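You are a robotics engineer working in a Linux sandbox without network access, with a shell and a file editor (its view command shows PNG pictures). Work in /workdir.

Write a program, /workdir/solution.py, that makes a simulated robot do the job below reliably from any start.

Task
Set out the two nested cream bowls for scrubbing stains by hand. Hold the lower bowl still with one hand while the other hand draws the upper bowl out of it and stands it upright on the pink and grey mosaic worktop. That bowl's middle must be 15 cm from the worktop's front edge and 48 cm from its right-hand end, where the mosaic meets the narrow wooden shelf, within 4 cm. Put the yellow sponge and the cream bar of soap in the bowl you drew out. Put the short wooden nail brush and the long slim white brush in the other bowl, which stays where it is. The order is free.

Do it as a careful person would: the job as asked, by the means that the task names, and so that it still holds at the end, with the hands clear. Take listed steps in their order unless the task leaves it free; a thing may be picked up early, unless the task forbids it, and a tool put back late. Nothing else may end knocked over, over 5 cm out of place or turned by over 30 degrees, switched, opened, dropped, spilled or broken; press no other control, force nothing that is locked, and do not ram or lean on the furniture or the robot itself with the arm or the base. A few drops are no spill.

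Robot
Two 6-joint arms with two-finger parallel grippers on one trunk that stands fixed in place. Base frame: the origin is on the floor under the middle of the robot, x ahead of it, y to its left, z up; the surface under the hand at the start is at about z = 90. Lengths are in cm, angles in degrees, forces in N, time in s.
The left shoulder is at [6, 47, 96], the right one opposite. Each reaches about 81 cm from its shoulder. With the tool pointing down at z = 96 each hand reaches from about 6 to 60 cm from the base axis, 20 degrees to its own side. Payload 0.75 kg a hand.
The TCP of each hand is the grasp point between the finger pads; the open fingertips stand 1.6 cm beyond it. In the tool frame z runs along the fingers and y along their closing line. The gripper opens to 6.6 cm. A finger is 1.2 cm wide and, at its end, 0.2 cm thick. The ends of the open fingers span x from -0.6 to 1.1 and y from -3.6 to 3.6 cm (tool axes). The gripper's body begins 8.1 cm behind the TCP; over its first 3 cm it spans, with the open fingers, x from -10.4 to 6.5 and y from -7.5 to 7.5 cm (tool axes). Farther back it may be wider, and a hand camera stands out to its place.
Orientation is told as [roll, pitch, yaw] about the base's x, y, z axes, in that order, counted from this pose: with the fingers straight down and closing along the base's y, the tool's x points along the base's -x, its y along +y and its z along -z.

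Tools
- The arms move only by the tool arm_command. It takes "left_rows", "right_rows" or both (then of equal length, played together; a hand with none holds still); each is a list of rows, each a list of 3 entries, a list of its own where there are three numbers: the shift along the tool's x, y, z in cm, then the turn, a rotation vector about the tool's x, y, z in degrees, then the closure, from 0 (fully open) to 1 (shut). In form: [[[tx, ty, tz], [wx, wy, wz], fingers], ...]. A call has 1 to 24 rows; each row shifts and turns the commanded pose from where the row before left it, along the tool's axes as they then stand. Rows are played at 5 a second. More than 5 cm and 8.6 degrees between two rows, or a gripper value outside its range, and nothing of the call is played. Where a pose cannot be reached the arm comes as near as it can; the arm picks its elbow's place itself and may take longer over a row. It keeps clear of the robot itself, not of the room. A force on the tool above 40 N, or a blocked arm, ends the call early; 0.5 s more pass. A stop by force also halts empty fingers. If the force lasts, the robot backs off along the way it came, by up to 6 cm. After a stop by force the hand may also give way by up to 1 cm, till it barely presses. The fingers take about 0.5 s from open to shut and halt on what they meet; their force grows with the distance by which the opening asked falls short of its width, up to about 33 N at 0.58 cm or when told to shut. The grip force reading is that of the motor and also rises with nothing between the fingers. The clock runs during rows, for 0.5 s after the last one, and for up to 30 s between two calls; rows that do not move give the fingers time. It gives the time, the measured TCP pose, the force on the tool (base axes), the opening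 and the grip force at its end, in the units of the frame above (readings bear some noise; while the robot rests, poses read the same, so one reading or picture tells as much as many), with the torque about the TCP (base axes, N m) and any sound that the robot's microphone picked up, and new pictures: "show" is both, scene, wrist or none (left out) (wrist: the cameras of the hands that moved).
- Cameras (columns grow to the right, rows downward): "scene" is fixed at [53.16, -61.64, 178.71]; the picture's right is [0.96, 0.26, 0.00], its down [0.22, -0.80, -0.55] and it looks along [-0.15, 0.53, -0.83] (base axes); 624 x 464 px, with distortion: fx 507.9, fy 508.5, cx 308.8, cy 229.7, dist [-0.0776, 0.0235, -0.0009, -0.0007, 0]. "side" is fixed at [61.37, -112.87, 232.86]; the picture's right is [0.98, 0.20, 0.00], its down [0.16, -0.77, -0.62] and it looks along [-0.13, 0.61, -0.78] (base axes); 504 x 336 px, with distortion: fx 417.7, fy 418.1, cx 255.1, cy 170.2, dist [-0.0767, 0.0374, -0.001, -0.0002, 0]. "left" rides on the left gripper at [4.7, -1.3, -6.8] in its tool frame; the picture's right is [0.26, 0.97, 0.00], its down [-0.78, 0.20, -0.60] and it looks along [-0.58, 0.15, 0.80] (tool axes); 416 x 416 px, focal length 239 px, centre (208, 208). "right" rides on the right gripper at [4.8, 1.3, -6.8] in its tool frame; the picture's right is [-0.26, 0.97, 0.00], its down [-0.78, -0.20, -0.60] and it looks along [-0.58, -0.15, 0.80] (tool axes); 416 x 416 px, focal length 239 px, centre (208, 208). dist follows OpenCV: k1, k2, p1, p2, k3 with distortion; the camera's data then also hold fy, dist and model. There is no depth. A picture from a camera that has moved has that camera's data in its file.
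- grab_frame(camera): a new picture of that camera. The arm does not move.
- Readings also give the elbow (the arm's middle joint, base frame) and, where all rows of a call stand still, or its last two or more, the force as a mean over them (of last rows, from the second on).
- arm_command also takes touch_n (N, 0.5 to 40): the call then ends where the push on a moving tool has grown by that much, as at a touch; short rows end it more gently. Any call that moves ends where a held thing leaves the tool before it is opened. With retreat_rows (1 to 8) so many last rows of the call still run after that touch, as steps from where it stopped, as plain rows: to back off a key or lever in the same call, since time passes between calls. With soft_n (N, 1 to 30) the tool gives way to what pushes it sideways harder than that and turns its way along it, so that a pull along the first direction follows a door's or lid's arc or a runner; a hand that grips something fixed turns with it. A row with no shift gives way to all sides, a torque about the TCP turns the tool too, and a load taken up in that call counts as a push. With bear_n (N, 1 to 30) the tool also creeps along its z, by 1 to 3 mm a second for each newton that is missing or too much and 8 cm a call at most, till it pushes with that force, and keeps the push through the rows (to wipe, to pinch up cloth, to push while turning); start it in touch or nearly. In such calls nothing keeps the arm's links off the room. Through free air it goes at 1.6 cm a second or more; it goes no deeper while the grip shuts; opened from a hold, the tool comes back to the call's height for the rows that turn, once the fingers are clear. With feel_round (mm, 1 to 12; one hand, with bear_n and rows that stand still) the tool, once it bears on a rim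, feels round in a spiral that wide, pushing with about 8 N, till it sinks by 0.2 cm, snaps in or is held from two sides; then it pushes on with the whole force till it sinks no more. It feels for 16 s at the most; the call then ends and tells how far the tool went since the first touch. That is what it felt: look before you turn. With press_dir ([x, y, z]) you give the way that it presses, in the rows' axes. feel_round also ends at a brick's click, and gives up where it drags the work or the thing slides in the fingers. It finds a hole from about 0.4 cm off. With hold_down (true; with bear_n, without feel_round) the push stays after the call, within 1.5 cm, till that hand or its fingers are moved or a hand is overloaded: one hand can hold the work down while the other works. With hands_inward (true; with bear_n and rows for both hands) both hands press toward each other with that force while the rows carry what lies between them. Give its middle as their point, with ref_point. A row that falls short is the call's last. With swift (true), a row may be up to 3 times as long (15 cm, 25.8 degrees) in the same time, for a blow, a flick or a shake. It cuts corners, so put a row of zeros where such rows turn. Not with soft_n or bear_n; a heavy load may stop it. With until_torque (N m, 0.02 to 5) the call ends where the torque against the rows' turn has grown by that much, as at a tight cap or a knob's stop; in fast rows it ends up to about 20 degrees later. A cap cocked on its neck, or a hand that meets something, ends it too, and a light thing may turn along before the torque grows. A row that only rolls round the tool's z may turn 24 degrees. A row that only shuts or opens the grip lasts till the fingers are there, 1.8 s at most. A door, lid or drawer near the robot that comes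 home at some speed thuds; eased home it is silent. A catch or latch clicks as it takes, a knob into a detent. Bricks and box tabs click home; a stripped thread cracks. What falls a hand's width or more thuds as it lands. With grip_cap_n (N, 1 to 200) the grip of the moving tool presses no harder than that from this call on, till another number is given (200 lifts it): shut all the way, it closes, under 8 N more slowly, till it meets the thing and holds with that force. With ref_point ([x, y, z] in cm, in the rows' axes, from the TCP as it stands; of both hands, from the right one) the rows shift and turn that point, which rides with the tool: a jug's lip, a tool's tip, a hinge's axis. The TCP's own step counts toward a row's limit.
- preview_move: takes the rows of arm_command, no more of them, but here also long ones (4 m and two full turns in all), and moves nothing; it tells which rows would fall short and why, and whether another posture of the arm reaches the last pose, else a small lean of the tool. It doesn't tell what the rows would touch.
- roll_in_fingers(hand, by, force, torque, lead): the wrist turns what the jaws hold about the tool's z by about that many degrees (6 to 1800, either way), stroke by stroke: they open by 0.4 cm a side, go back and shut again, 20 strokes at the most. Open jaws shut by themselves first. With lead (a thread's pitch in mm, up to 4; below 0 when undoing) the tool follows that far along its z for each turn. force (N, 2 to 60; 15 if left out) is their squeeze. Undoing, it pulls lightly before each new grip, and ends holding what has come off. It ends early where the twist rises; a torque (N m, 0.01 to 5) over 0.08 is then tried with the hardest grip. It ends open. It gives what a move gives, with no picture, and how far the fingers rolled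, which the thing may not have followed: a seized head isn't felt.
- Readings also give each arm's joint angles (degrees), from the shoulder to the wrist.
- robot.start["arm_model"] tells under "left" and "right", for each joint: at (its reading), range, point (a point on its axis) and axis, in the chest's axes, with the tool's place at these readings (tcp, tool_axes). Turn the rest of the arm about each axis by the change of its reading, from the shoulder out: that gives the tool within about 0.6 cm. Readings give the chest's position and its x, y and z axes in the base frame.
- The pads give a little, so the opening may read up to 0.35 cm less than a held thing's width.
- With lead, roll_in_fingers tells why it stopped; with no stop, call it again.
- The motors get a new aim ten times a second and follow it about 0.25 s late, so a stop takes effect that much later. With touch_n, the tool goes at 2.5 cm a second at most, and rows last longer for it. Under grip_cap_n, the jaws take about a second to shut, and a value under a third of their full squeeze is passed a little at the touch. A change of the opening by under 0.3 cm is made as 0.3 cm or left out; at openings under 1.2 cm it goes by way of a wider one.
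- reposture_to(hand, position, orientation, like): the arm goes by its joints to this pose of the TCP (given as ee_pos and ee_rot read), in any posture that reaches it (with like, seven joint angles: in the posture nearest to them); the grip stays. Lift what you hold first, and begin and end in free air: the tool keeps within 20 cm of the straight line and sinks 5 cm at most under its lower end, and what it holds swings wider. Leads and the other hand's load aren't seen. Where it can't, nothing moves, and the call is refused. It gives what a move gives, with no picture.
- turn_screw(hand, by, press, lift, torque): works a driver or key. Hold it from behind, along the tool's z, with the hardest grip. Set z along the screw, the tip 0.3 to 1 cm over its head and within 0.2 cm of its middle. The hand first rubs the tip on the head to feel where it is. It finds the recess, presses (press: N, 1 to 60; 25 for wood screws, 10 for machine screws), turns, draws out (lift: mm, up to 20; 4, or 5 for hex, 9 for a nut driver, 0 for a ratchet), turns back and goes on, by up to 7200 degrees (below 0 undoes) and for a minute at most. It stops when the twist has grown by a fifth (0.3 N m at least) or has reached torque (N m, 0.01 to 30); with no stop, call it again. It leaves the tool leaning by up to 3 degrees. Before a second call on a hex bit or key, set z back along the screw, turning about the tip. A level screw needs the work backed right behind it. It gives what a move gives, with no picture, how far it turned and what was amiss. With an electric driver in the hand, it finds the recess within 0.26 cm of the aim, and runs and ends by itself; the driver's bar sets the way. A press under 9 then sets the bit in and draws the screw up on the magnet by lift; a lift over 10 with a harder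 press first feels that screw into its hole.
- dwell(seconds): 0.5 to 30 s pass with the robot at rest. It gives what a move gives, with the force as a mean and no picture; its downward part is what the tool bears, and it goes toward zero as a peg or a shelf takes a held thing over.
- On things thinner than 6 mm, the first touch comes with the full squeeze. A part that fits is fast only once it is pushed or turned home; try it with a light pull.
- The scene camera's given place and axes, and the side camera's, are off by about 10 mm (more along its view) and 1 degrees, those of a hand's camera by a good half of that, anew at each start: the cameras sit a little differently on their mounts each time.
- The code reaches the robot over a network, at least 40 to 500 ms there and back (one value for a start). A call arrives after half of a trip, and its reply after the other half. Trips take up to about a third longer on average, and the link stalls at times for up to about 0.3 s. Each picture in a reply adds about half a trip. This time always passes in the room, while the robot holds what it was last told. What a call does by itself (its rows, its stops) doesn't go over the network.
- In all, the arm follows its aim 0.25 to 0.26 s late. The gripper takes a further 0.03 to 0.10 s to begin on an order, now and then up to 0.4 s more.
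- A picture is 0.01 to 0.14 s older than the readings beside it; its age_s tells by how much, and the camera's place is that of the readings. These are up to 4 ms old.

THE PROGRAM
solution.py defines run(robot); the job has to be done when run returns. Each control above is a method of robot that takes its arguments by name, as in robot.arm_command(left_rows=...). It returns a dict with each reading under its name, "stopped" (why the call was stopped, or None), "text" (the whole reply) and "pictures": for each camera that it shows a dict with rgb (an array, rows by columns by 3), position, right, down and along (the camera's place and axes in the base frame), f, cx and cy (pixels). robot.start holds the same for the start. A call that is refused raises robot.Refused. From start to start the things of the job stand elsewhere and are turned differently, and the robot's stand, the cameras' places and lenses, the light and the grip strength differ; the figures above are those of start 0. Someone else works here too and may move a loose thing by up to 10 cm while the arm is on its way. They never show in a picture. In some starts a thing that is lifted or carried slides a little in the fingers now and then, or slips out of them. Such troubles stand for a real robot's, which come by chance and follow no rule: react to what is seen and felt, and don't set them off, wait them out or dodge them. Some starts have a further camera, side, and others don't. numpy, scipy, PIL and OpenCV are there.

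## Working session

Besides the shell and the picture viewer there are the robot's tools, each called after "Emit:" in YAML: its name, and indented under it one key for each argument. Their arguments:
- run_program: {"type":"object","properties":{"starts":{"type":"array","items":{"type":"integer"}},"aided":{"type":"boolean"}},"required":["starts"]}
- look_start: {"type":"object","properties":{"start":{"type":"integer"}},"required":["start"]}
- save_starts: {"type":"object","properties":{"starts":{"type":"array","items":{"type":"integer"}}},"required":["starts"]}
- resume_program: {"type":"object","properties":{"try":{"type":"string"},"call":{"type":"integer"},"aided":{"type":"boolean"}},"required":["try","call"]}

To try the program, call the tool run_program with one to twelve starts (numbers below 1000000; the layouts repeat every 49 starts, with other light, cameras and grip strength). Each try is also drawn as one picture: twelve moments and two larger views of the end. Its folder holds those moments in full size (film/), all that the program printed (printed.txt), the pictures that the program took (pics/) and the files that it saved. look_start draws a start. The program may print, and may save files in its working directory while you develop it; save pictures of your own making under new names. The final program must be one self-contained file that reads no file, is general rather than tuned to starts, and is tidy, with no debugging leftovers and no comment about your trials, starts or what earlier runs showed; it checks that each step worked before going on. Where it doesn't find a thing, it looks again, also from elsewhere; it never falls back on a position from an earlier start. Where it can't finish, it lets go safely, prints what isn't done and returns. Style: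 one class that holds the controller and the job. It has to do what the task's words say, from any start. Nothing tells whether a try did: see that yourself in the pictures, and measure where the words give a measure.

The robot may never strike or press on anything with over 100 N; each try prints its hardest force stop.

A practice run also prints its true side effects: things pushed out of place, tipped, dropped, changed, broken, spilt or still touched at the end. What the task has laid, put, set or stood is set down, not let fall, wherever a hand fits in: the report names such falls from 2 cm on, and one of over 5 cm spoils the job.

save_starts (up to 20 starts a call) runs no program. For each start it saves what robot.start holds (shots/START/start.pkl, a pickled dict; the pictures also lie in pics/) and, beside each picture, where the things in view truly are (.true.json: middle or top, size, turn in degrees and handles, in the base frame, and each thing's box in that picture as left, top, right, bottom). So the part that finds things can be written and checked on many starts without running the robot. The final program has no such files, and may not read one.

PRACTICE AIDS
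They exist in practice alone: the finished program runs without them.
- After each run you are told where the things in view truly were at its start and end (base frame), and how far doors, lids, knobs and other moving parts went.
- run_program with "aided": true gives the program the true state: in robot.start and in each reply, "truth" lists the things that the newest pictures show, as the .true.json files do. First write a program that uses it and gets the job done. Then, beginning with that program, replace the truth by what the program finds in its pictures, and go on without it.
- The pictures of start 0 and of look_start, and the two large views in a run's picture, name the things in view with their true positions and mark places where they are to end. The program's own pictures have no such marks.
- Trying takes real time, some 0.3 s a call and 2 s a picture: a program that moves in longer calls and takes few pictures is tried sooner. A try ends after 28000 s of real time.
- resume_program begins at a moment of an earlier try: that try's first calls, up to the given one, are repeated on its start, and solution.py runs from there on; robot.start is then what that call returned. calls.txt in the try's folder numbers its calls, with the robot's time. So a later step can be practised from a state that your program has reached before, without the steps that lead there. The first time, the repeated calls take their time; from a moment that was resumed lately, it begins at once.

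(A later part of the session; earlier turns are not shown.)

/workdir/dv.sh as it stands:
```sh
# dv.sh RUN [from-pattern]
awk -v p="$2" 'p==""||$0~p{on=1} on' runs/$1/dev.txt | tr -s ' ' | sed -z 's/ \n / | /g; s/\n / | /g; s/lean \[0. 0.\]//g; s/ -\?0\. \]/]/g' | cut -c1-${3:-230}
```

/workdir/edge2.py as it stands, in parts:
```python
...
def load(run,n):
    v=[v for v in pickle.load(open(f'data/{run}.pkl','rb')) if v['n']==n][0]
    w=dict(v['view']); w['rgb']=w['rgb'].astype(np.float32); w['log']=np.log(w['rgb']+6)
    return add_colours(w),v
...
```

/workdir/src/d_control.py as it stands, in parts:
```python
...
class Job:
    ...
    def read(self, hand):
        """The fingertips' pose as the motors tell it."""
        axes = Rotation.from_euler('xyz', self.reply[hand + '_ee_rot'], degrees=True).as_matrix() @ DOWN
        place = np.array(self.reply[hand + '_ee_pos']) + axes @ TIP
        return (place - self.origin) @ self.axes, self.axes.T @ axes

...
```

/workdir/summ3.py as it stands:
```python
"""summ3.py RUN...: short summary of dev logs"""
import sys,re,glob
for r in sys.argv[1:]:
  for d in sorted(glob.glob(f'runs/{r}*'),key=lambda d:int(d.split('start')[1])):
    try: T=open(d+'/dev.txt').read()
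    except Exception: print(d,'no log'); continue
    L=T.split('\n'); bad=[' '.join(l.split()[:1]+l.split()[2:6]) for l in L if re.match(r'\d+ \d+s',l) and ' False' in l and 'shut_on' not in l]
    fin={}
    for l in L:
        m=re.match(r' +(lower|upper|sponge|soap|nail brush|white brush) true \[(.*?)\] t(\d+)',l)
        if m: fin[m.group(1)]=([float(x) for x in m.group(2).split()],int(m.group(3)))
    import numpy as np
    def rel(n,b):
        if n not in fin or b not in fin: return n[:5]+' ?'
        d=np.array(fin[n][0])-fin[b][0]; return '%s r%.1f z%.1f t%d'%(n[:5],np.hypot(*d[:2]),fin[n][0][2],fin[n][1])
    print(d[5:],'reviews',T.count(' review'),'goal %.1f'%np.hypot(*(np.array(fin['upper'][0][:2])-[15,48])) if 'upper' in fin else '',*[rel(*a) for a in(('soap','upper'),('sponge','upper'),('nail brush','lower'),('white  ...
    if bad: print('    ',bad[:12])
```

```bash
cd /workdir && python summ3.py 026; sh dv.sh 026_start120 'watch sponge' 300 | head -22; cat lp.py; cat tr1.py
```

```text
026_start98 | reviews | 7 | goal 1.7 | soap r0.0 z2.8 t1 | spong r0.6 z5.2 t0 | nail  r0.6 z3.6 t9 | white r1.5 z6.2 t21 | 1 stops | 
     ['153 take right nail brush']
026_start100 | reviews | 6 | goal 1.7 | soap r0.1 z2.8 t2 | spong r0.5 z5.2 t0 | nail  r0.3 z3.5 t3 | white r2.3 z6.5 t53 | 0 stops | 
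026_start112 | reviews | 6 | goal 1.6 | soap r0.0 z2.8 t0 | spong r0.1 z5.2 t0 | nail  r0.6 z3.5 t14 | white r1.8 z6.9 t37 | 0 stops | 
026_start118 | reviews | 6 | goal 1.6 | soap r0.1 z2.8 t2 | spong r0.6 z5.2 t0 | nail  r0.5 z3.6 t9 | white r2.4 z6.3 t35 | 0 stops | 
     ['119 look left False']
026_start120 | reviews | 6 | goal 1.5 | soap r0.1 z2.8 t1 | spong r3.2 z8.1 t0 | nail  r0.4 z3.5 t8 | white r2.9 z6.2 t19 | 0 stops | 
     ['112 look left False', '114 look left False']
026_start122 | reviews | 6 | goal 1.7 | soap r0.1 z2.8 t2 | spong r0.4 z5.2 t0 | nail  r0.6 z3.6 t9 | white r2.5 z6.1 t19 | 0 stops | 
026_start124 | reviews | 6 | goal 1.0 | soap r0.1 z2.8 t1 | spong r0.7 z5.3 t0 | nail  r0.4 z3.6 t6 | white r2.6 z6.3 t50 | 0 stops | 
026_start125 | reviews | 6 | goal 1.9 | soap r0.3 z2.8 t5 | spong r1.1 z5.2 t0 | nail  r0.6 z3.4 t13 | white r1.6 z6.7 t13 | 0 stops | 
026_start126 | reviews | 7 | goal 1.3 | soap r0.1 z2.8 t1 | spong r0.3 z5.2 t0 | nail  r0.4 z3.5 t7 | white r1.4 z6.3 t20 | 0 stops | 
     ['82 watch soap False', '82 take left soap False']
026_start129 | reviews | 6 | goal 1.6 | soap r0.1 z2.8 t2 | spong r0.4 z5.3 t0 | nail  r0.5 z3.6 t8 | white r2.8 z6.1 t19 | 0 stops | 
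026_start134 | reviews | 6 | goal 1.0 | soap r0.3 z2.8 t4 | spong r0.5 z5.2 t0 | nail  r0.8 z3.6 t11 | white r2.4 z6.2 t65 | 0 stops | 
     ['151 watch_bowl lower bowl False']
026_start136 | reviews | 7 | goal 1.6 | soap r0.0 z2.8 t1 | spong r0.9 z5.2 t0 | nail  r0.5 z3.5 t9 | white r2.1 z6.4 t52 | 1 stops | 
     ['81 take left soap False']
103 143s watch sponge True | sponge true [28. 46.5 1.4] t0 err [ 0.46 0.01] -1 | f spong n1 0.94
106 147s watch sponge True | sponge true [28. 46.4 1.4] t0 err [ 0.11 -0.05] 2
109 155s shut_on left sponge True l [28.06 45.59 1.31] lag [0.15 0.09 0.15] w 2.50 | sponge true [28. 43.2 3. ] t0 err [ 3.31 -0.05 -1.6 ] 2
110 158s take left sponge True l [29.28 56.5 9.8 ] lag [-0.03 -0.04 -0.25] w 2.23 | sponge true [29. 54.1 11.4] t0 err [ 3.02 -0.31 -1.44] -0
112 163s look left False
114 166s look left False | f upper n1 0.97
117 168s watch_bowl upper bowl True l [13.77 48.72 11.65] lag [-0.02 0.19 0.71] w 2.23 r [ 5.21 3.97 19.4 ] lag [ 0.19 -0.02 -0.6 ] w 6.61 | upper true [13.6 48.4 3.4] t0 err [ 0.04 0.06] 
128 179s let_go left l [14.2 48.88 4.63] lag [-0.04 0.09 0.14] w 6.55
130 186s shut_on left sponge False l [14. 48.62 11.05] lag [-0.05 -0.08 0.09] w 0.00 | sponge true [16.4 49.9 8.1] t0 err [-1.5 2.87 -2.82] -60
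131 188s let_go left l [14. 48.63 11.1 ] lag [-0.05 -0.07 0.14] w 6.55
131 188s lay left sponge upper bowl l [14. 48.63 11.1 ] lag [-0.05 -0.07 0.14] w 6.55 | sponge true [16.4 49.9 8.1] t0 err [-1.5 2.87 -2.82] -60 | upper true [13.6 48.4 3.4] t0 err [ 0.04 0.06]  | s lower 1.29 | f lower n4 0.70 | s upper 0.78 | f upper n4 0.60 | s spong 0.00 | s soap 0.03 | s nail 1
156 217s review | lower true [15.1 29.2 3.4] t0 err [-0.09 -0.1]  | soap true [13.7 48.4 2.8] t1 err [-0.14 -0.22 -0.09] -1 | nail brush true [24.5 14. 1.7] t0 err [-0.17 -0.04] 0 | white brush true [15.2 7.9 1.3] t0 err [ 0.03 -0.02] -0 | upper true [13.6 48.4 3.4] t0 err [-0.16 0.01] 
156 217s note_arrival sponge upper bowl | sponge true [16.4 49.9 8.1] t0 err [-1.54 3.05 -2.2 ] -60 | upper true [13.6 48.4 3.4] t0 err [-0.16 0.01]  | f nail n1 0.97
158 223s watch nail brush True | nail brush true [24.5 14. 1.7] t0 err [-0.11 -0.06] 0 | f nail n1 1.00
161 226s watch nail brush True | nail brush true [24.5 14. 1.7] t0 err [-0.11 -0.05] -0
164 233s shut_on right nail brush True r [24.42 13.95 0.47] lag [ 0.04 -0.02 0.02] w 3.35 | nail brush true [24.5 14. 1.7] t0 err [-0.11 -0.05] -0
165 236s take right nail brush True r [24.45 13.87 11.62] lag [ 0.03 -0.04 0.03] w 3.35 | nail brush true [24.5 14. 12.9] t1 err [-0.1 -0.11 -0.48] 1 | f lower n1 1.00
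167 238s watch_bowl lower bowl True l [ 9.33 49.04 21.14] lag [ 0.1 -0.07 -0.09] w 6.55 r [15.12 28.31 11.58] lag [ 0.08 -0.11 0.09] w 3.28 | lower true [15.1 29.2 3.4] t0 err [-0.04 -0.15] 
178 250s let_go right r [15.12 28.42 2.04] lag [-0.03 0.18 0.44] w 4.97
180 256s shut_on right nail brush False r [15.1 28.23 12. ] lag [ 0.05 -0.02 0.41] w 0.00 | nail brush true [15.1 28.8 3.5] t8 err [ 0.06 -0.33 -0.39] 2
181 258s let_go right r [15.1 28.24 12.01] lag [ 0.05 -0.01 0.42] w 6.61
181 258s lay right nail brush lower bowl r [15.1 28.24 12.01] lag [ 0.05 -0.01 0.42] w 6.61 | nail brush true [15.1 28.8 3.5] t8 err [ 0.06 -0.33 -0.39] 2 | lower true [15.1 29.2 3.4] t0 err [-0.04 -0.15] 
"""lp.py RUN out ncols scale n1 n2 ...: montage of the pictures at these log indices"""
import pickle,sys,cv2,numpy as np
run,out,n,sc=sys.argv[1],sys.argv[2],int(sys.argv[3]),float(sys.argv[4])
ims=[]; cache={}
for a in sys.argv[5:]:
    r=run
    if ':' in a: r,a=a.split(':')
    if r not in cache: cache[r]=pickle.load(open(f'runs/{r}/log.pkl','rb'))
    L=cache[r]; i=int(a)
    for c,p in L[i][2].get('pictures',{}).items():
        im=cv2.resize(np.ascontiguousarray(np.asarray(p['rgb'],np.uint8)[...,::-1]),None,fx=sc,fy=sc,interpolation=cv2.INTER_CUBIC if sc>1 else cv2.INTER_AREA)
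        cv2.putText(im,f'{r[-7:]} {i} {c}',(5,15),0,0.5,(0,255,255),1); ims.append(im)
H=max(i.shape[0] for i in ims);W=max(i.shape[1] for i in ims)
while len(ims)%n: ims.append(np.zeros((H,W,3),np.uint8))
ims=[np.pad(i,((0,H-i.shape[0]),(0,W-i.shape[1]),(0,0))) for i in ims]
cv2.imwrite(out,np.vstack([np.hstack(ims[i:i+n]) for i in range(0,len(ims),n)]))
"""tr1.py RUN a-b name hand: truth of a thing per call"""
import pickle,sys,numpy as np
np.set_printoptions(precision=2,suppress=True,linewidth=200)
L=pickle.load(open(f'runs/{sys.argv[1]}/log.pkl','rb')); a,b=map(int,sys.argv[2].split('-')); h=sys.argv[3]
w=[t for t in L[0][2]['truth'] if t['name']=='mosaic worktop'][0]['top']; o=np.array([w[0]-26,w[1]-34,90])
for i in range(a,b+1):
    n,k,r=L[i]
    T=['%s %s y%s t%s'%(t['name'][:6],t['centre']-o,t.get('yaw'),t.get('tilt')) for t in r.get('truth',[]) if any(t['name'].startswith(x) for x in sys.argv[4:]) and (t['name']!='cereal bowl' or ((t['centre']-o)[1]>41)==(h=='left'))]
    print(i,'%.1f'%r.get('clock',0),n[:3],k.get('camera',len(k.get(h+'_rows',[]))),r[h+'_ee_pos']-o if h+'_ee_pos' in r else '',r.get(h+'_ee_rot'),'w',r.get(h+'_gripper_width'),'F',r.get(h+'_wrist_force'),*T,[l for l in r['text'].split('\n') if 'sound' in l or 'hear' in l])
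```

```bash
cd /workdir && python tr1.py 026_start120 103-131 left sponge; python lp.py 026_start120 v/a.png 4 0.75 103 106 112 117 132 135 136 137
```

```text
103 0.0 gra left  None w None F None sponge [28.  46.5  1.4] yNone tNone []
104 146.2 arm 10 [28.27 50.33  4.29] [-7.9, -43.4, -94.3] w 6.61 F [-21.3, 10.8, -1.3] sponge [28.  46.5  1.4] yNone tNone []
105 147.2 arm 2 [28.51 49.72  3.7 ] [-8.3, -44.0, -94.2] w 6.61 F [-22.4, 10.9, -1.9] sponge [28.  46.4  1.4] yNone tNone []
106 0.0 gra left  None w None F None sponge [28.  46.4  1.4] yNone tNone []
107 148.6 arm 2 [28.01 48.96  3.09] [-9.6, -45.6, -91.8] w 6.61 F [25.3, -12.1, -0.6] sponge [28.1 46.   1.6] yNone tNone []
108 150.2 arm 5 [27.73 46.65  1.6 ] [-8.7, -45.5, -91.7] w 6.61 F [-19.7, 11.7, 1.3] sponge [27.  43.6  3.1] yNone tNone []
109 154.7 arm 6 [27.8  46.45  1.51] [-8.0, -45.7, -92.1] w 2.5 F [7.6, -3.3, 3.7] sponge [28.  43.2  3. ] yNone tNone []
110 157.7 arm 12 [29.03 57.34 10.  ] [-9.3, -45.0, -90.5] w 2.23 F [-0.7, -0.8, -8.3] sponge [29.  54.1 11.4] yNone tNone []
111 163.2 arm 24 [12.83 48.04 11.25] [19.4, -39.4, 9.3] w 2.23 F [-6.8, 21.4, -4.7] sponge [15.  48.4  9.7] yNone tNone []
112 0.0 gra left  None w None F None sponge [15.1 48.4  9.7] yNone tNone []
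113 165.6 arm 8 [18.99 54.35 15.17] [20.2, -39.1, 8.4] w 2.23 F [11.8, -20.4, 4.2] sponge [21.4 54.7 13.7] yNone tNone []
114 0.0 gra left  None w None F None sponge [21.4 54.7 13.7] yNone tNone []
115 0.0 gra left  None w None F None sponge [21.4 54.7 13.7] yNone tNone []
116 168.3 arm 7 [14.33 49.15 14.05] [7.3, -43.7, 23.7] w 2.23 F [3.3, -10.3, 6.0] sponge [16.5 49.8 12.7] yNone tNone []
117 0.0 gra left  None w None F None sponge [16.5 49.8 12.7] yNone tNone []
118 169.5 arm 1 [14.56 49.15 13.34] [7.7, -42.8, 24.0] w 2.23 F [-8.9, 19.3, -5.9] sponge [16.7 49.9 11.9] yNone tNone []
119 170.5 arm 2 [14.61 49.17 11.54] [7.4, -42.9, 24.3] w 2.23 F [0.7, -3.6, 7.2] sponge [16.7 50.  10.3] yNone tNone []
120 171.7 arm 3 [14.51 49.01 10.41] [7.5, -42.2, 24.1] w 2.23 F [0.0, -3.2, 6.1] sponge [16.5 49.8  9.6] yNone tNone []
121 172.5 arm 1 [14.56 48.93  9.81] [7.5, -42.2, 24.1] w 2.23 F [-0.5, -3.8, 7.0] sponge [16.5 49.7  9.2] yNone tNone []
122 173.3 arm 1 [14.57 48.97  9.32] [7.4, -42.2, 24.1] w 2.23 F [-0.3, -4.6, 6.4] sponge [16.4 49.7  8.8] yNone tNone []
123 174.0 arm 1 [14.55 49.03  8.86] [7.5, -42.2, 24.0] w 2.23 F [0.0, -4.6, 7.1] sponge [16.4 49.7  8.5] yNone tNone []
124 174.8 arm 1 [14.54 49.09  8.49] [7.5, -42.1, 24.0] w 2.23 F [0.0, -5.4, 6.7] sponge [16.3 49.7  8.3] yNone tNone []
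125 175.6 arm 1 [14.6  49.08  8.11] [7.4, -42.1, 24.0] w 2.23 F [0.1, -4.6, 7.4] sponge [16.3 49.7  8. ] yNone tNone []
126 176.4 arm 1 [14.61 49.14  7.78] [7.4, -42.1, 24.2] w 2.23 F [0.2, -3.7, 7.3] sponge [16.2 49.7  7.8] yNone tNone []
127 177.2 arm 1 [14.63 49.13  7.41] [7.3, -42.1, 24.2] w 2.23 F [-0.8, -4.5, 8.1] sponge [16.2 49.6  7.6] yNone tNone []
128 178.7 arm 4 [14.81 49.31  7.05] [7.7, -41.8, 24.4] w 6.55 F [1.2, -2.7, 4.5] sponge [16.4 49.9  8.1] yNone tNone []
129 180.7 arm 6 [14.67 49.04 13.17] [7.8, -42.3, 24.3] w 6.55 F [1.4, -1.5, -7.2] sponge [16.4 49.9  8.1] yNone tNone []
130 186.5 arm 6 [14.6  49.05 13.46] [7.6, -42.4, 24.5] w 0.0 F [0.0, 0.9, -6.7] sponge [16.4 49.9  8.1] yNone tNone []
131 188.3 arm 4 [14.6  49.06 13.51] [7.5, -42.4, 24.6] w 6.55 F [5.8, -13.0, -0.5] sponge [16.4 49.9  8.1] yNone tNone []
```

View /workdir/v/a.png

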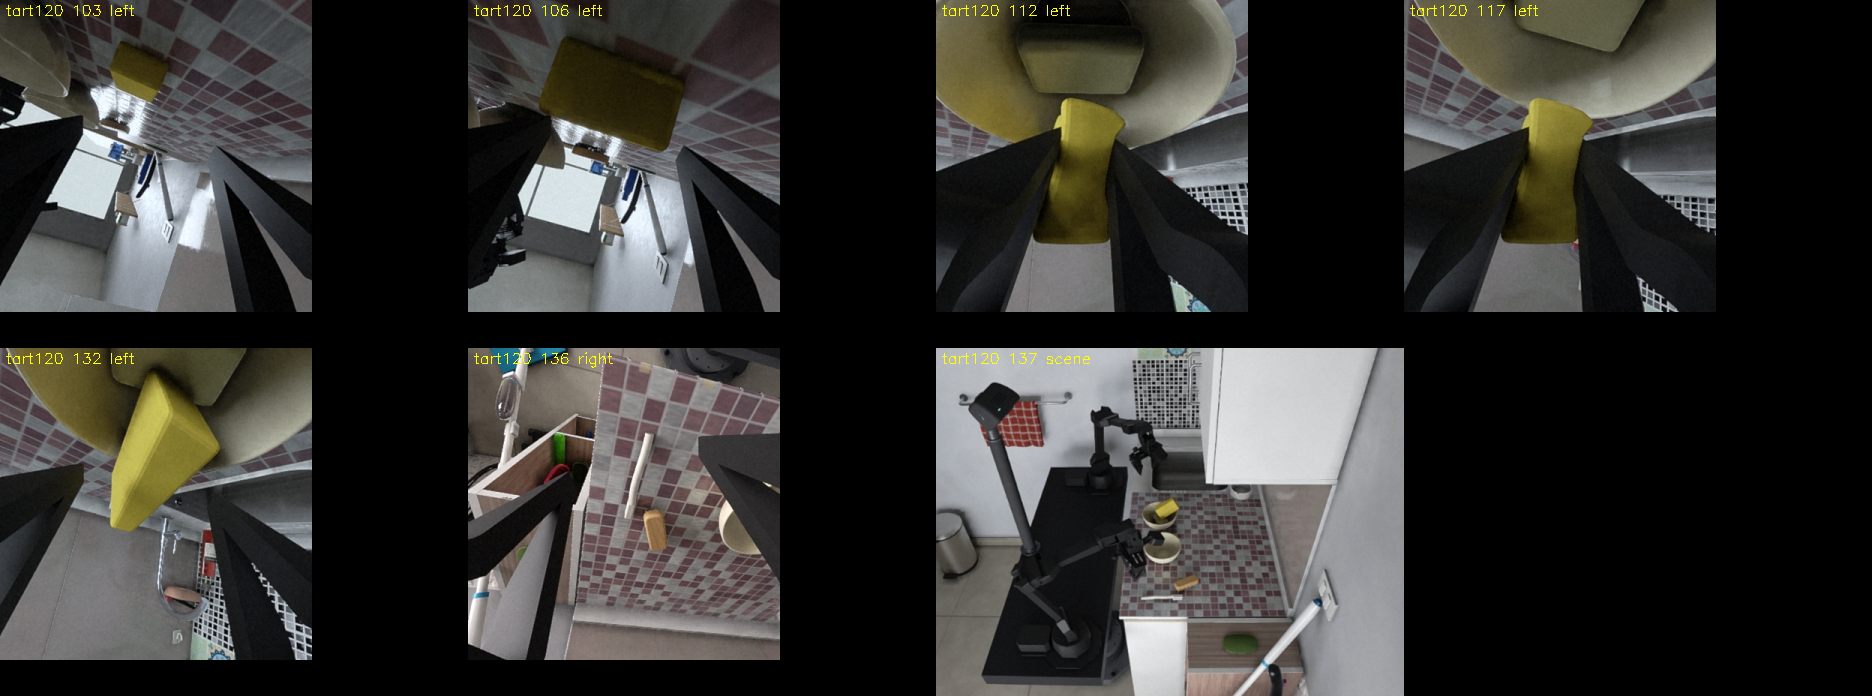

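```bash
cd /workdir && cat > spst.py <<'E'
import pickle,glob,sys,re,numpy as np
from scipy.spatial.transform import Rotation
np.set_printoptions(precision=2,suppress=True,linewidth=200)
for r in sys.argv[1:]:
  for d in sorted(glob.glob(f'runs/{r}*')):
    T=open(d+'/dev.txt').read(); L=pickle.load(open(d+'/log.pkl','rb'))
    W=[int(x) for x in re.findall(r'^(\d+) \d+s watch sponge True',T,re.M)]; K=re.findall(r'^(\d+) \d+s take left sponge \w+ .* w (\S+)',T,re.M)
    if len(W)<2: print(d); continue
    k=int(K[0][0]); w=[t for t in L[0][2]['truth'] if t['name']=='mosaic worktop'][0]['top']; o=np.array([w[0]-26,w[1]-34,90])
    S=lambda i:[t['centre']-o for t in L[i][2]['truth'] if t['name']=='sponge'][0]
    near=L[W[1]-1][2]; R=Rotation.from_euler('xyz',near['left_ee_rot'],degrees=True).as_matrix(); 
    xs=[L[i][2]['left_ee_pos'][0]-o[0] for i in range(W[0]+1,k) if 'left_ee_pos' in L[i][2]]
    at=L[k-2][2]; way=np.array(near['left_ee_pos'])-at['left_ee_pos']
    print(d[5:].ljust(13),'lean %2.0f'%np.degrees(np.arccos(R[2,2])),'rise %.1f'%way[2],'dx',np.array(xs)-xs[-2],'sponge moved',S(W[1])-S(W[0]),S(k-2)-S(W[0]),'w',K[0][1])
E
python spst.py 022 024 025 026
```

```text
022_start20   lean 57 rise 2.3 dx [ 0.16  0.04  0.19  0.13  0.   -0.14] sponge moved [0. 0. 0.] [0. 0. 0.] w 4.90
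022_start22   lean 45 rise 2.2 dx [ 0.5   0.52  0.1   0.14 -0.22  0.   -0.01] sponge moved [0. 0. 0.] [ 0.1 -0.1  0. ] w 4.82
022_start25   lean 50 rise 2.2 dx [ 0.52  0.55  0.25  0.35 -0.2  -0.12 -0.05  0.    0.03] sponge moved [0. 0. 0.] [0. 0. 0.] w 4.54
022_start26   lean 29 rise 3.0 dx [ 0.51  0.38  0.31  0.41  0.06  0.   -0.1 ] sponge moved [0. 0. 0.] [0. 0. 0.] w 4.30
022_start29   lean 19 rise 3.3 dx [-0.15 -0.11 -0.11 -0.18 -0.18 -0.08  0.08  0.   -0.06] sponge moved [0. 0. 0.] [0. 0. 0.] w 4.91
022_start30   lean 50 rise 2.3 dx [ 0.53  0.32  0.35  0.13  0.2  -0.11  0.   -0.04] sponge moved [0. 0. 0.] [0. 0. 0.] w 4.74
022_start31   lean 32 rise 3.3 dx [ 0.92  0.23  0.14  0.44  0.45  0.41  0.21  0.   -0.16] sponge moved [0. 0. 0.] [ 0.2 -0.3  0. ] w 4.94
022_start32   lean 33 rise 2.8 dx [ 0.6   0.29  0.43  0.   -0.14] sponge moved [0. 0. 0.] [0. 0. 0.] w 4.58
022_start33   lean 35 rise 3.0 dx [0.59 0.38 0.33 0.49 0.15 0.05 0.   0.06] sponge moved [0. 0. 0.] [0. 0. 0.] w 4.75
022_start34   lean 19 rise 3.2 dx [ 0.11 -0.04 -0.08 -0.04 -0.02  0.18 -0.06  0.    0.05] sponge moved [0. 0. 0.] [0. 0. 0.] w 4.86
024_start1    lean 45 rise 2.5 dx [0.56 0.14 0.14 0.28 0.   0.  ] sponge moved [0. 0. 0.] [0. 0. 0.] w 4.42
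024_start17   lean 29 rise 3.0 dx [ 0.66  0.45  0.25  0.   -0.1 ] sponge moved [0. 0. 0.] [0. 0. 0.] w 4.60
024_start19   lean 29 rise 2.8 dx [ 0.65  0.32  0.25  0.   -0.13] sponge moved [0. 0. 0.] [0. 0. 0.] w 4.45
024_start3    lean 41 rise 2.8 dx [0.67 0.44 0.55 0.38 0.5  0.03 0.   0.11] sponge moved [0. 0. 0.] [0. 0. 0.] w 4.68
024_start35   lean 32 rise 3.0 dx [ 0.61  0.42  0.41  0.   -0.06] sponge moved [0. 0. 0.] [0. 0. 0.] w 4.67
024_start37   lean 46 rise 3.0 dx [0.58 0.61 0.35 0.25 0.17 0.23 0.08 0.   0.02] sponge moved [0. 0. 0.] [0. 0. 0.] w 4.86
024_start39   lean 48 rise 3.0 dx [ 0.5   0.35  0.46  0.2  -0.04  0.    0.02] sponge moved [0. 0. 0.] [0. 0. 0.] w 4.70
024_start5    lean 29 rise 3.0 dx [-0.02 -0.14 -0.15 -0.1  -0.16 -0.2   0.01  0.   -0.06] sponge moved [0. 0. 0.] [0. 0. 0.] w 4.62
024_start6    lean 50 rise 2.2 dx [0.56 0.47 0.32 0.   0.11] sponge moved [0. 0. 0.] [ 0.  -0.1  0. ] w 4.82Traceback (most recent call last):
  File "/workdir/spst.py", line 11, in <module>
    near=L[W[1]-1][2]; R=Rotation.from_euler('xyz',near['left_ee_rot'],degrees=True).as_matrix();
                                                   ~~~~^^^^^^^^^^^^^^^
KeyError: 'left_ee_rot'
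```

```bash
cd /workdir && sh dv.sh 026_start112 'watch white' 330 | head -12; python tr1.py 026_start112 190-204 right stain nail cereal | cut -c1-260; echo; sh dv.sh 026_start125 'watch white' 330 | head -12; python tr1.py 026_start125 197-211 right stain nail | cut -c1-220
```

```text
178 281s watch white brush True | white brush true [13.8 2.6 1.3] t0 err [0.1 0.26] -1 | f white n1 0.59
181 286s watch white brush True | white brush true [13.8 2.6 1.3] t0 err [0.08 0.25] -1
185 294s shut_on right white brush True r [15.93 2.69 0.6 ] lag [-0. -0.06 -0.24] w 1.23 | white brush true [13.8 2.6 1.3] t0 err [0.08 0.25] -1
186 296s take right white brush True r [ 9.71 2.69 10.79] lag [ 0.08 -0.13 -0.4 ] w 1.23 | white brush true [ 7.6 2.7 11.5] t1 err [-0.06 0.29 0.05] -1 | f lower n1 0.80
188 300s watch_bowl lower bowl True l [ 8.2 58.07 20.98] lag [ 0.12 0.09 -0.01] w 6.54 r [11.58 29. 13.75] lag [ 0.1 -0.3 -0.55] w 1.23 | lower true [16.3 29.8 3.4] t0 err [-0.09 -0.18] 
199 314s let_go right r [18.74 33.14 6.87] lag [-0.05 0.2 0.24] w 1.99
201 319s shut_on right white brush False r [11.76 28.81 13.54] lag [ 0.01 -0.14 -0.45] w 0.00 | white brush true [17. 31.5 6.9] t37 err [-0.06 -0.21 0.13] 16
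202 321s let_go right r [11.73 28.77 13.54] lag [-0.02 -0.18 -0.46] w 6.61
202 321s lay right white brush lower bowl r [11.73 28.77 13.54] lag [-0.02 -0.18 -0.46] w 6.61 | white brush true [17. 31.5 6.9] t37 err [-0.06 -0.21 0.13] 16 | lower true [16.3 29.8 3.4] t0 err [-0.09 -0.18] 
203 321s note_arrival white brush lower bowl | white brush true [17. 31.5 6.9] t37 err [0.38 0.04 0.51] 16 | lower true [16.3 29.8 3.4] t0 err [-0.09 -0.18]  | s lower 0.62 | f lower n4 0.79 | s upper 0.97 | f upper n4 0.69 | s spong 0.00 | s soap 0.00 | s nail 0.00 | s white 0.09
210 331s review | lower true [16.3 29.8 3.4] t0 err [-0.11 0.04]  | sponge true [13.6 48.6 5.2] t0 err [0.34 0.21 0.7 ] -0 | soap true [13.6 48.7 2.8] t0 err [ 0.21 -0.14 -0.09] -1 | nail brush true [15.9 29.4 3.5] t14 err [-0.52 0.69 0.26] 0 | white brush true [17. 31.5 6.9] t37 err [ 0.34 -0.18 0.51] 16 | upper true [13.6 48.7
0 stops
190 303.8 arm 6 [15.5  29.9   9.67] [2.9, 44.7, -149.5] w 1.23 F [-15.3, -22.2, -3.9] cereal [16.3 29.8  3.4] y-76.0 t0 nail b [15.9 29.4  3.5] y-135.0 t14 stain  [14.1 29.9  9.4] y121.0 t13 []
191 305.3 arm 3 [16.28 30.47  9.16] [2.3, 44.7, -149.8] w 1.19 F [-12.3, -17.4, -2.5] cereal [16.3 29.8  3.4] y-76.0 t0 nail b [15.9 29.4  3.5] y-135.0 t14 stain  [14.9 30.4  9.1] y122.0 t9 []
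192 306.1 arm 1 [16.68 30.7   8.66] [2.3, 44.7, -149.8] w 1.19 F [-16.9, -24.1, -4.9] cereal [16.3 29.8  3.4] y-76.0 t0 nail b [15.9 29.4  3.5] y-135.0 t14 stain  [15.2 30.6  8.7] y123.0 t5 []
193 307.0 arm 1 [16.91 30.86  8.38] [2.3, 44.7, -149.8] w 1.19 F [-17.1, -24.7, -4.3] cereal [16.3 29.8  3.4] y-76.0 t0 nail b [15.9 29.4  3.5] y-135.0 t14 stain  [15.5 30.7  8.5] y123.0 t4 []
194 307.9 arm 1 [17.24 31.1   8.14] [2.2, 45.0, -149.8] w 1.19 F [-18.7, -25.6, -5.4] cereal [16.3 29.8  3.4] y-76.0 t0 nail b [15.9 29.4  3.5] y-135.0 t14 stain  [15.8 31.   8.4] y123.0 t2 []
195 308.9 arm 1 [17.49 31.3   7.8 ] [2.2, 45.0, -149.8] w 1.19 F [-18.5, -26.9, -6.0] cereal [16.3 29.8  3.4] y-76.0 t0 nail b [15.9 29.4  3.5] y-135.0 t14 stain  [16.  31.1  8.1] y123.0 t1 []
196 309.7 arm 1 [17.79 31.39  7.68] [2.3, 45.1, -149.7] w 1.19 F [-18.2, -27.1, -4.8] cereal [16.3 29.8  3.4] y-76.0 t0 nail b [15.9 29.4  3.5] y-135.0 t14 stain  [16.3 31.2  8. ] y123.0 t1 []
197 310.6 arm 1 [18.08 31.56  7.43] [2.3, 45.1, -149.7] w 1.19 F [-19.2, -28.1, -5.0] cereal [16.3 29.8  3.4] y-76.0 t0 nail b [15.9 29.4  3.5] y-135.0 t14 stain  [16.6 31.4  7.7] y123.0 t2 []
198 311.5 arm 1 [18.32 31.7   7.31] [2.2, 45.2, -149.8] w 1.19 F [-18.7, -26.9, -3.9] cereal [16.3 29.8  3.4] y-76.0 t0 nail b [15.9 29.4  3.5] y-135.0 t14 stain  [16.9 31.5  7.5] y123.0 t4 []
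199 313.8 arm 4 [18.35 31.72  7.26] [2.0, 45.3, -149.9] w 1.99 F [-5.8, -9.2, -2.5] cereal [16.3 29.8  3.4] y-76.0 t0 nail b [15.9 29.4  3.5] y-135.0 t14 stain  [16.8 31.9  6.9] y108.0 t44 []
200 316.5 arm 10 [11.52 27.67 14.06] [2.9, 44.8, -149.4] w 1.99 F [13.8, 21.5, 3.4] cereal [16.3 29.8  3.4] y-76.0 t0 nail b [15.9 29.4  3.5] y-135.0 t14 stain  [17.  31.5  6.9] y104.0 t37 []
201 318.9 arm 6 [11.37 27.42 13.95] [3.4, 44.4, -149.4] w 0.0 F [-1.3, -4.2, -6.5] cereal [16.3 29.8  3.4] y-76.0 t0 nail b [15.9 29.4  3.5] y-135.0 t14 stain  [17.  31.5  6.9] y104.0 t37 []
202 321.2 arm 4 [11.34 27.38 13.95] [3.4, 44.2, -149.5] w 6.61 F [1.2, 2.5, 1.3] cereal [16.3 29.8  3.4] y-76.0 t0 nail b [15.9 29.4  3.5] y-135.0 t14 stain  [17.  31.5  6.9] y104.0 t37 []
203 0.0 gra right  None w None F None cereal [16.3 29.8  3.4] y-76.0 t0 nail b [15.9 29.4  3.5] y-135.0 t14 stain  [17.  31.5  6.9] y104.0 t37 []
204 322.8 arm 0 [11.34 27.38 13.95] [3.4, 44.2, -149.5] w 6.61 F [1.5, 2.1, 1.4] cereal [16.3 29.8  3.4] y-76.0 t0 nail b [15.9 29.4  3.5] y-135.0 t14 stain  [17.  31.5  6.9] y104.0 t37 []

183 320s watch white brush True | white brush true [26.7 5.8 1.3] t0 err [-0.08 0.11] -1 | f white n1 0.71
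186 325s watch white brush True | white brush true [26.7 5.8 1.3] t0 err [0.47 0.11] -1
191 334s shut_on right white brush True r [25.74 4.42 0.48] lag [0.02 0.01 0.09] w 1.19 | white brush true [26.6 5.9 1.3] t3 err [ 0.46 -0.04] -2
192 337s take right white brush True r [25.77 4.29 10.67] lag [-0.03 -0.07 -0.52] w 1.19 | white brush true [26.7 5.7 11.4] t2 err [ 0.49 0.13 -0.02] -2 | f lower n1 0.85
194 341s watch_bowl lower bowl True l [ 7.83 58.34 21.29] lag [-0.15 0.36 0.3 ] w 6.61 r [14.08 23.5 13.99] lag [ 0.1 -0.07 -0.2 ] w 1.19 | lower true [14.8 29.2 3.4] t0 err [-0.14 -0.12] 
207 358s let_go right r [14.31 25.7 6.53] lag [ 0.22 -0.18 0.18] w 2.00
209 362s shut_on right white brush False r [13.67 24.15 14.14] lag [0.03 0.18 0.11] w 0.00 | white brush true [14.8 27.6 6.7] t13 err [ 0.28 0.31 -0.02] 2
210 364s let_go right r [13.7 24.1 14.16] lag [0.06 0.13 0.13] w 6.61
210 364s lay right white brush lower bowl r [13.7 24.1 14.16] lag [0.06 0.13 0.13] w 6.61 | white brush true [14.8 27.6 6.7] t13 err [ 0.28 0.31 -0.02] 2 | lower true [14.8 29.2 3.4] t0 err [-0.14 -0.12] 
211 364s note_arrival white brush lower bowl | white brush true [14.8 27.6 6.7] t13 err [0.13 0.52 0.55] 2 | lower true [14.8 29.2 3.4] t0 err [-0.14 -0.12]  | s lower 1.08 | f lower n4 0.69 | s upper 0.74 | f upper n4 0.77 | s spong 0.00 | s soap 0.05 | s nail 0.01 | s white 0.29
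217 370s review | lower true [14.8 29.2 3.4] t0 err [ 0.02 -0.]  | sponge true [12.7 49.4 5.2] t0 err [-0.74 -0.38 0.7 ] -60 | soap true [13. 48.1 2.8] t5 err [ 0.45 -0.23 -0.09] 1 | nail brush true [14.2 29. 3.4] t13 err [0.17 0.76 0.6 ] -5 | white brush true [14.8 27.6 6.7] t13 err [0.29 0.41 0.55] 2 | upper true [13.1 48.4 3.
0 stops
197 345.8 arm 3 [13.67 25.75 10.79] [-0.8, -14.2, 74.1] w 1.19 F [16.5, 17.8, 7.4] nail b [14.2 28.9  3.5] y-161.0 t13 stain  [14.1 26.8  9.3] y-14.0 t17 []
198 347.0 arm 2 [13.73 25.66 11.05] [-1.2, -14.4, 74.2] w 1.19 F [2.1, 1.7, -6.6] nail b [14.2 28.9  3.5] y-161.0 t13 stain  [14.1 26.8  9.5] y-14.0 t17 []
199 348.1 arm 1 [13.87 25.78 10.67] [-1.5, -14.8, 74.3] w 1.19 F [7.8, 8.3, 8.9] nail b [14.2 28.9  3.5] y-161.0 t13 stain  [14.3 26.9  9.1] y-14.0 t17 []
200 349.1 arm 1 [13.95 25.88 10.56] [-1.6, -15.0, 74.3] w 1.19 F [4.0, 3.1, 6.4] nail b [14.2 28.9  3.5] y-161.0 t13 stain  [14.4 27.   9. ] y-14.0 t16 []
201 350.1 arm 1 [13.96 25.91 10.17] [-1.6, -15.0, 74.3] w 1.19 F [5.2, 5.1, 7.5] nail b [14.2 28.9  3.5] y-161.0 t13 stain  [14.4 27.   8.7] y-14.0 t16 []
202 351.1 arm 1 [14.04 26.01  9.79] [-1.7, -15.0, 74.2] w 1.19 F [5.5, 4.6, 8.3] nail b [14.2 28.9  3.5] y-161.0 t13 stain  [14.5 27.1  8.3] y-14.0 t16 []
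203 352.2 arm 1 [14.04 26.06  9.39] [-1.6, -15.0, 74.2] w 1.19 F [4.4, 5.5, 7.6] nail b [14.2 28.9  3.5] y-161.0 t13 stain  [14.5 27.2  7.9] y-14.0 t16 []
204 353.2 arm 1 [14.09 26.14  8.94] [-1.6, -15.0, 74.2] w 1.19 F [4.4, 5.2, 8.0] nail b [14.2 28.9  3.5] y-161.0 t13 stain  [14.5 27.3  7.4] y-15.0 t16 []
205 354.2 arm 1 [14.14 26.3   8.61] [-1.7, -15.1, 74.2] w 1.19 F [2.5, 4.0, 8.4] nail b [14.2 29.   3.5] y-161.0 t13 stain  [14.6 27.4  7.1] y-15.0 t16 []
206 355.2 arm 1 [14.16 26.33  8.34] [-1.7, -15.1, 74.2] w 1.19 F [5.0, 4.1, 8.2] nail b [14.2 29.   3.5] y-161.0 t14 stain  [14.6 27.5  6.9] y-15.0 t14 []
207 357.5 arm 4 [14.16 26.35  8.3 ] [-1.7, -15.2, 74.2] w 2.0 F [6.3, 6.5, 3.2] nail b [14.2 29.   3.4] y-160.0 t13 stain  [14.8 27.5  6.7] y-16.0 t13 []
208 359.7 arm 7 [13.43 24.82 15.47] [-1.9, -13.8, 74.7] w 2.0 F [-9.0, -8.8, -12.3] nail b [14.2 29.   3.4] y-160.0 t13 stain  [14.8 27.6  6.7] y-17.0 t13 []
209 362.3 arm 6 [13.51 24.83 15.91] [-2.1, -14.1, 74.6] w 0.0 F [10.2, 13.1, 6.4] nail b [14.2 29.   3.4] y-160.0 t13 stain  [14.8 27.6  6.7] y-17.0 t13 []
210 364.3 arm 4 [13.54 24.78 15.93] [-2.1, -14.1, 74.5] w 6.61 F [9.7, 9.6, 5.0] nail b [14.2 29.   3.4] y-160.0 t13 stain  [14.8 27.6  6.7] y-17.0 t13 []
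211 0.0 gra right  None w None F None nail b [14.2 29.   3.4] y-160.0 t13 stain  [14.8 27.6  6.7] y-17.0 t13 []
```

```bash
cd /workdir && python tipst.py 026; python - <<'E'
import pickle,numpy as np
L=pickle.load(open('runs/026_start112/log.pkl','rb'))
w=[t for t in L[0][2]['truth'] if t['name']=='mosaic worktop'][0]['top']; o=np.array([w[0]-26,w[1]-34,90]); last=None
for i,(n,k,r) in enumerate(L):
    B=[t for t in r.get('truth',[]) if t['name']=='cereal bowl' and (t['centre']-o)[2]<4.5 and (t['centre']-o)[1]<40]
    if B:
        c=((B[0]['centre']-o).round(1).tolist(),B[0]['yaw'],B[0]['tilt'])
        if c!=last: print(i,n[:3],[x for x in k if 'rows' in x],c)
        last=c
E
sh dv.sh 026_start112 'hold_lower' 200 | head -9
```

```text
026_start100 True lagz 0.29 -0.77 rise 0.31 0.42 up z 7.1 t7 / 7.2 t7 rz 6.47 6.33 6.34 lower moved 0.0 0.0 0.1 w 0.72
026_start112 True lagz 0.43 -0.73 rise 0.27 0.49 up z 6.7 t6 / 6.8 t6 rz 6.53 6.33 6.34 lower moved 0.0 0.1 0.1 w 0.73
026_start118 True lagz 0.57 -0.59 rise 0.22 0.35 up z 7.0 t9 / 7.1 t9 rz 6.51 6.26 6.26 lower moved 0.1 0.1 0.1 w 0.76
026_start120 True lagz -0.43 -1.45 rise 0.29 0.52 up z 8.0 t12 / 8.2 t12 rz 6.53 6.33 6.32 lower moved 0.2 0.2 0.2 w 0.70
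026_start122 True lagz -0.23 -1.32 rise 0.26 0.34 up z 6.6 t6 / 6.5 t5 rz 6.47 6.42 6.29 lower moved 0.1 0.1 0.3 w 0.61
026_start124 True lagz 0.49 -0.43 rise 0.39 0.52 up z 7.1 t6 / 7.2 t7 rz 6.55 6.32 6.33 lower moved 0.2 0.2 0.3 w 0.65
026_start125 True lagz 0.21 -0.74 rise 0.38 0.55 up z 7.2 t5 / 7.3 t5 rz 6.39 6.25 6.25 lower moved 0.2 0.3 0.3 w 0.67
026_start126 True lagz -0.40 -1.55 rise 0.15 0.34 up z 7.1 t8 / 7.3 t8 rz 6.36 6.29 6.32 lower moved 0.1 0.1 0.1 w 0.64
026_start129 True lagz 0.50 -0.46 rise 0.33 0.52 up z 6.9 t6 / 7.1 t6 rz 6.31 6.29 6.27 lower moved 0.2 0.2 0.3 w 0.61
026_start134 True lagz -0.41 -1.53 rise 0.17 0.34 up z 6.7 t7 / 6.8 t6 rz 6.33 6.28 6.29 lower moved 0.3 0.3 0.5 w 0.65
026_start136 True lagz 0.55 -0.60 rise 0.21 0.38 up z 6.7 t6 / 6.9 t6 rz 6.53 6.48 6.34 lower moved 0.0 0.1 0.1 w 0.73
026_start98  True lagz 0.41 -0.65 rise 0.27 0.41 up z 7.0 t7 / 7.1 t7 rz 6.20 6.20 6.20 lower moved 0.1 0.1 0.2 w 0.63
0 sta [] ([15.3, 29.0, 3.4], -90.0, 0)
22 arm ['right_rows'] ([15.3, 29.0, 3.4], -89.0, 0)
24 arm ['right_rows'] ([15.3, 29.2, 3.4], -90.0, 0)
33 arm ['right_rows'] ([15.3, 29.3, 3.4], -90.0, 0)
43 arm ['left_rows'] ([15.3, 29.3, 3.4], -89.0, 0)
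44 arm ['left_rows'] ([15.3, 29.4, 3.4], -89.0, 0)
48 arm ['right_rows'] ([15.3, 29.5, 3.5], -89.0, 1)
49 arm ['right_rows'] ([15.3, 29.4, 3.4], -88.0, 0)
50 arm ['right_rows'] ([15.3, 29.4, 3.4], -87.0, 1)
51 arm ['left_rows'] ([15.2, 29.4, 3.5], -87.0, 1)
62 arm ['right_rows'] ([15.2, 29.5, 3.4], -87.0, 0)
159 arm ['right_rows'] ([15.3, 29.5, 3.4], -86.0, 0)
160 arm ['right_rows'] ([15.5, 29.6, 3.4], -84.0, 0)
161 arm ['right_rows'] ([16.1, 29.7, 3.4], -77.0, 0)
162 arm ['right_rows'] ([16.2, 29.7, 3.4], -77.0, 0)
163 arm ['right_rows'] ([16.2, 29.8, 3.4], -76.0, 0)
164 arm ['right_rows'] ([16.3, 29.8, 3.4], -76.0, 0)
33 53s hold_lower_bowl True l [ 7.73 58.18 21. ] lag [-0.26 0.2 0.39] w 6.61 r [15.31 21.45 6.53] lag [ 0.23 -0.21 0.42] w 1.36 | lower true [15.3 29.3 3.4] t0 err [-0.06 -0.05]  | upper true [15.3 29
39 59s watch_bowl upper bowl True l [12.18 36.96 10.26] lag [-0.18 -0.05 -0.03] w 2.59 r [15.34 21.47 6.52] lag [ 0.27 -0.2 0.41] w 1.40 | upper true [15.3 29.7 5.9] t0 err [ 0.03 -0.04] 
43 65s grip_upper_bowl True l [12.51 35.88 7.46] lag [ 0.04 -0.04 0.43] w 0.45 r [15.35 21.46 6.33] lag [ 0.27 -0.2 0.22] w 1.40 | lower true [15.3 29.3 3.4] t0 err [-0.06 -0.05]  | upper true [15.3 2
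44 67s tip_upper_bowl l [12.38 36.15 7.73] lag [-0.09 0.08 -0.73] w 0.42 r [15.35 21.49 6.34] lag [ 0.27 -0.18 0.23] w 1.40 | lower true [15.3 29.4 3.4] t0 err [-0.06 -0.15]  | upper true [15.1 29.7 6
50 75s pinch_lower_bowl True l [12.35 36.22 7.95] lag [-0.12 0.15 -0.5 ] w 0.42 r [15.16 22.38 6.04] lag [ 0.15 -0.19 -0.21] w 0.73 | lower true [15.3 29.4 3.4] t1 err [-0.06 -0.1]  | upper true [15.1
59 89s carry_bowl l [10.66 54.77 5.04] lag [-0.02 0.4 0.13] w 0.38 r [15.17 22.35 6.01] lag [ 0.16 -0.22 -0.24] w 0.70 | lower true [15.2 29.4 3.5] t1 err [ 0.04 -0.1 -0.1 ]  | upper true [13.5 48.7 3
60 91s let_go left l [10.53 54.42 4.77] lag [-0.14 0.05 -0.14] w 2.59
62 94s let_go right r [15.07 22.38 6.05] lag [ 0.06 -0.2 -0.2 ] w 1.61 | s lower 0.95 | f stack n4 0.56 | f lower n4 0.91 | s lower 0.95 | f lower n4 0.91 | s upper 1.21 | f upper n4 0.71 | s spong 1.
69 101s review | lower true [15.2 29.5 3.4] t0 err [-0.03 0.11]  | sponge true [28. 46.5 1.4] t0 err [ 0.06 0.1] 0 | soap true [15. 65.9 1. ] t0 err [ 0.08 -0.02] -2 | nail brush true [24.6 15.2 1.7] 
```

```bash
cd /workdir && sh dv.sh 026_start112 'watch nail' 260 | head -8;  python tr1.py 026_start112 151-170 right nail cereal | cut -c1-200; python lp.py 026_start112 v/a.png 4 0.7 153 170 188 203 
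```

```text
142 219s watch nail brush True | nail brush true [24.6 15.2 1.7] t0 err [ 0.1 0.14] 0 | f nail n1 0.95
145 223s watch nail brush True | nail brush true [24.6 15.2 1.7] t0 err [ 0.07 0.12] -1
148 230s shut_on right nail brush True r [25.22 15.34 1.87] lag [ 0.06 -0.03 0.11] w 3.74 | nail brush true [24.7 15.4 1.7] t0 err [ 0.13 0.33] -3
149 234s take right nail brush True r [18.12 13.46 12.05] lag [ 0.12 -0.09 -0.25] w 3.74 | nail brush true [17.6 13.6 11.9] t1 err [-0.06 0.07 0.26] 0 | f lower n1 0.79
151 237s watch_bowl lower bowl True l [ 7.88 58.46 21.55] lag [-0.06 0.19 0.56] w 6.54 r [12.49 25.5 12.11] lag [ 0.17 -0.28 -0.22] w 3.74 | lower true [15.2 29.5 3.4] t0 err [-0.05 -0.] 
165 252s let_go right r [16.54 29.78 3.52] lag [0.09 0.12 0.71] w 4.97
167 260s shut_on right nail brush False r [12.53 25.41 12.18] lag [ 0.16 -0.17 -0.09] w 0.00 | nail brush true [15.9 29.4 3.5] t14 err [-0.2 0.17 0.09] 0
168 263s let_go right r [12.55 25.45 12.21] lag [ 0.19 -0.13 -0.06] w 6.61
151 0.0 gra right  None w None F None cereal [15.2 29.5  3.4] y-87.0 t0 nail b [12.3 25.  12. ] y-137.0 t16 []
152 238.1 arm 1 [12.53 24.7  13.03] [-1.5, -26.5, 45.1] w 3.74 F [18.2, 24.3, 7.2] cereal [15.2 29.5  3.4] y-87.0 t0 nail b [12.2 25.1 11.8] y-136.0 t16 []
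153 240.5 arm 6 [15.   26.97  7.35] [-1.7, -26.5, 45.1] w 3.67 F [-7.5, -8.6, -0.1] cereal [15.2 29.5  3.4] y-87.0 t0 nail b [14.4 27.2  6.3] y-136.0 t29 []
154 241.7 arm 3 [15.15 27.35  6.78] [-1.0, -26.6, 44.9] w 3.67 F [-20.6, -22.6, -7.3] cereal [15.2 29.5  3.4] y-87.0 t0 nail b [14.6 27.6  5.7] y-135.0 t29 []
155 242.7 arm 1 [15.5  27.64  6.18] [-0.9, -27.1, 44.8] w 3.67 F [-17.2, -18.9, -4.6] cereal [15.2 29.5  3.4] y-87.0 t0 nail b [14.9 27.8  5.1] y-135.0 t28 []
156 243.6 arm 1 [15.69 27.88  5.9 ] [-0.9, -27.2, 44.8] w 3.67 F [-18.3, -21.0, -4.1] cereal [15.2 29.5  3.4] y-87.0 t0 nail b [15.1 28.1  4.8] y-135.0 t28 []
157 244.4 arm 1 [15.92 28.07  5.62] [-0.9, -27.4, 44.8] w 3.67 F [-22.5, -25.9, -8.2] cereal [15.2 29.5  3.4] y-87.0 t0 nail b [15.4 28.3  4.6] y-135.0 t28 []
158 245.3 arm 1 [15.98 28.11  5.4 ] [-0.9, -27.3, 44.8] w 3.67 F [-21.5, -24.0, -5.4] cereal [15.2 29.5  3.4] y-87.0 t0 nail b [15.4 28.3  4.3] y-135.0 t28 []
159 246.2 arm 1 [16.21 28.34  5.4 ] [-0.8, -27.7, 44.7] w 3.67 F [-21.4, -24.9, -4.9] cereal [15.3 29.5  3.4] y-86.0 t0 nail b [15.6 28.5  4.3] y-135.0 t28 []
160 247.1 arm 1 [16.35 28.55  5.36] [-0.8, -28.0, 44.7] w 3.67 F [-21.5, -25.2, -2.5] cereal [15.5 29.6  3.4] y-84.0 t0 nail b [15.8 28.7  4.3] y-135.0 t27 []
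161 248.2 arm 1 [16.51 28.72  4.7 ] [-0.6, -27.7, 44.8] w 3.6 F [-21.7, -25.0, -3.7] cereal [16.1 29.7  3.4] y-77.0 t0 nail b [15.9 29.   3.5] y-136.0 t10 []
162 249.0 arm 1 [16.54 28.75  4.68] [-0.4, -27.8, 44.7] w 3.57 F [-16.5, -17.9, 1.1] cereal [16.2 29.7  3.4] y-77.0 t0 nail b [15.9 29.   3.5] y-136.0 t10 []
163 249.9 arm 1 [16.64 28.83  4.61] [-0.5, -28.1, 44.8] w 3.6 F [-15.6, -18.3, 3.7] cereal [16.2 29.8  3.4] y-76.0 t0 nail b [16.  29.1  3.5] y-136.0 t9 []
164 250.8 arm 1 [16.7  28.81  4.64] [-0.6, -28.0, 44.9] w 3.57 F [0.9, 0.4, -2.5] cereal [16.3 29.8  3.4] y-76.0 t0 nail b [16.1 29.1  3.6] y-136.0 t9 []
165 252.5 arm 4 [16.74 28.83  4.68] [-0.6, -28.3, 44.9] w 4.97 F [13.1, 16.8, 3.2] cereal [16.3 29.8  3.4] y-76.0 t0 nail b [15.9 29.4  3.5] y-135.0 t14 []
166 255.1 arm 10 [12.9  24.63 13.26] [-1.4, -27.2, 44.9] w 4.97 F [19.1, 23.8, 7.1] cereal [16.3 29.8  3.4] y-76.0 t0 nail b [15.9 29.4  3.5] y-135.0 t14 []
167 260.2 arm 6 [12.74 24.51 13.35] [-1.6, -26.7, 45.2] w 0.0 F [16.4, 20.4, 6.6] cereal [16.3 29.8  3.4] y-76.0 t0 nail b [15.9 29.4  3.5] y-135.0 t14 []
168 262.6 arm 4 [12.76 24.55 13.38] [-1.6, -26.8, 45.2] w 6.61 F [5.9, 7.0, 4.6] cereal [16.3 29.8  3.4] y-76.0 t0 nail b [15.9 29.4  3.5] y-135.0 t14 []
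169 0.0 gra right  None w None F None cereal [16.3 29.8  3.4] y-76.0 t0 nail b [15.9 29.4  3.5] y-135.0 t14 []
170 264.1 arm 0 [12.76 24.54 13.37] [-1.6, -26.8, 45.2] w 6.61 F [4.6, 6.7, 3.7] cereal [16.3 29.8  3.4] y-76.0 t0 nail b [15.9 29.4  3.5] y-135.0 t14 []
```

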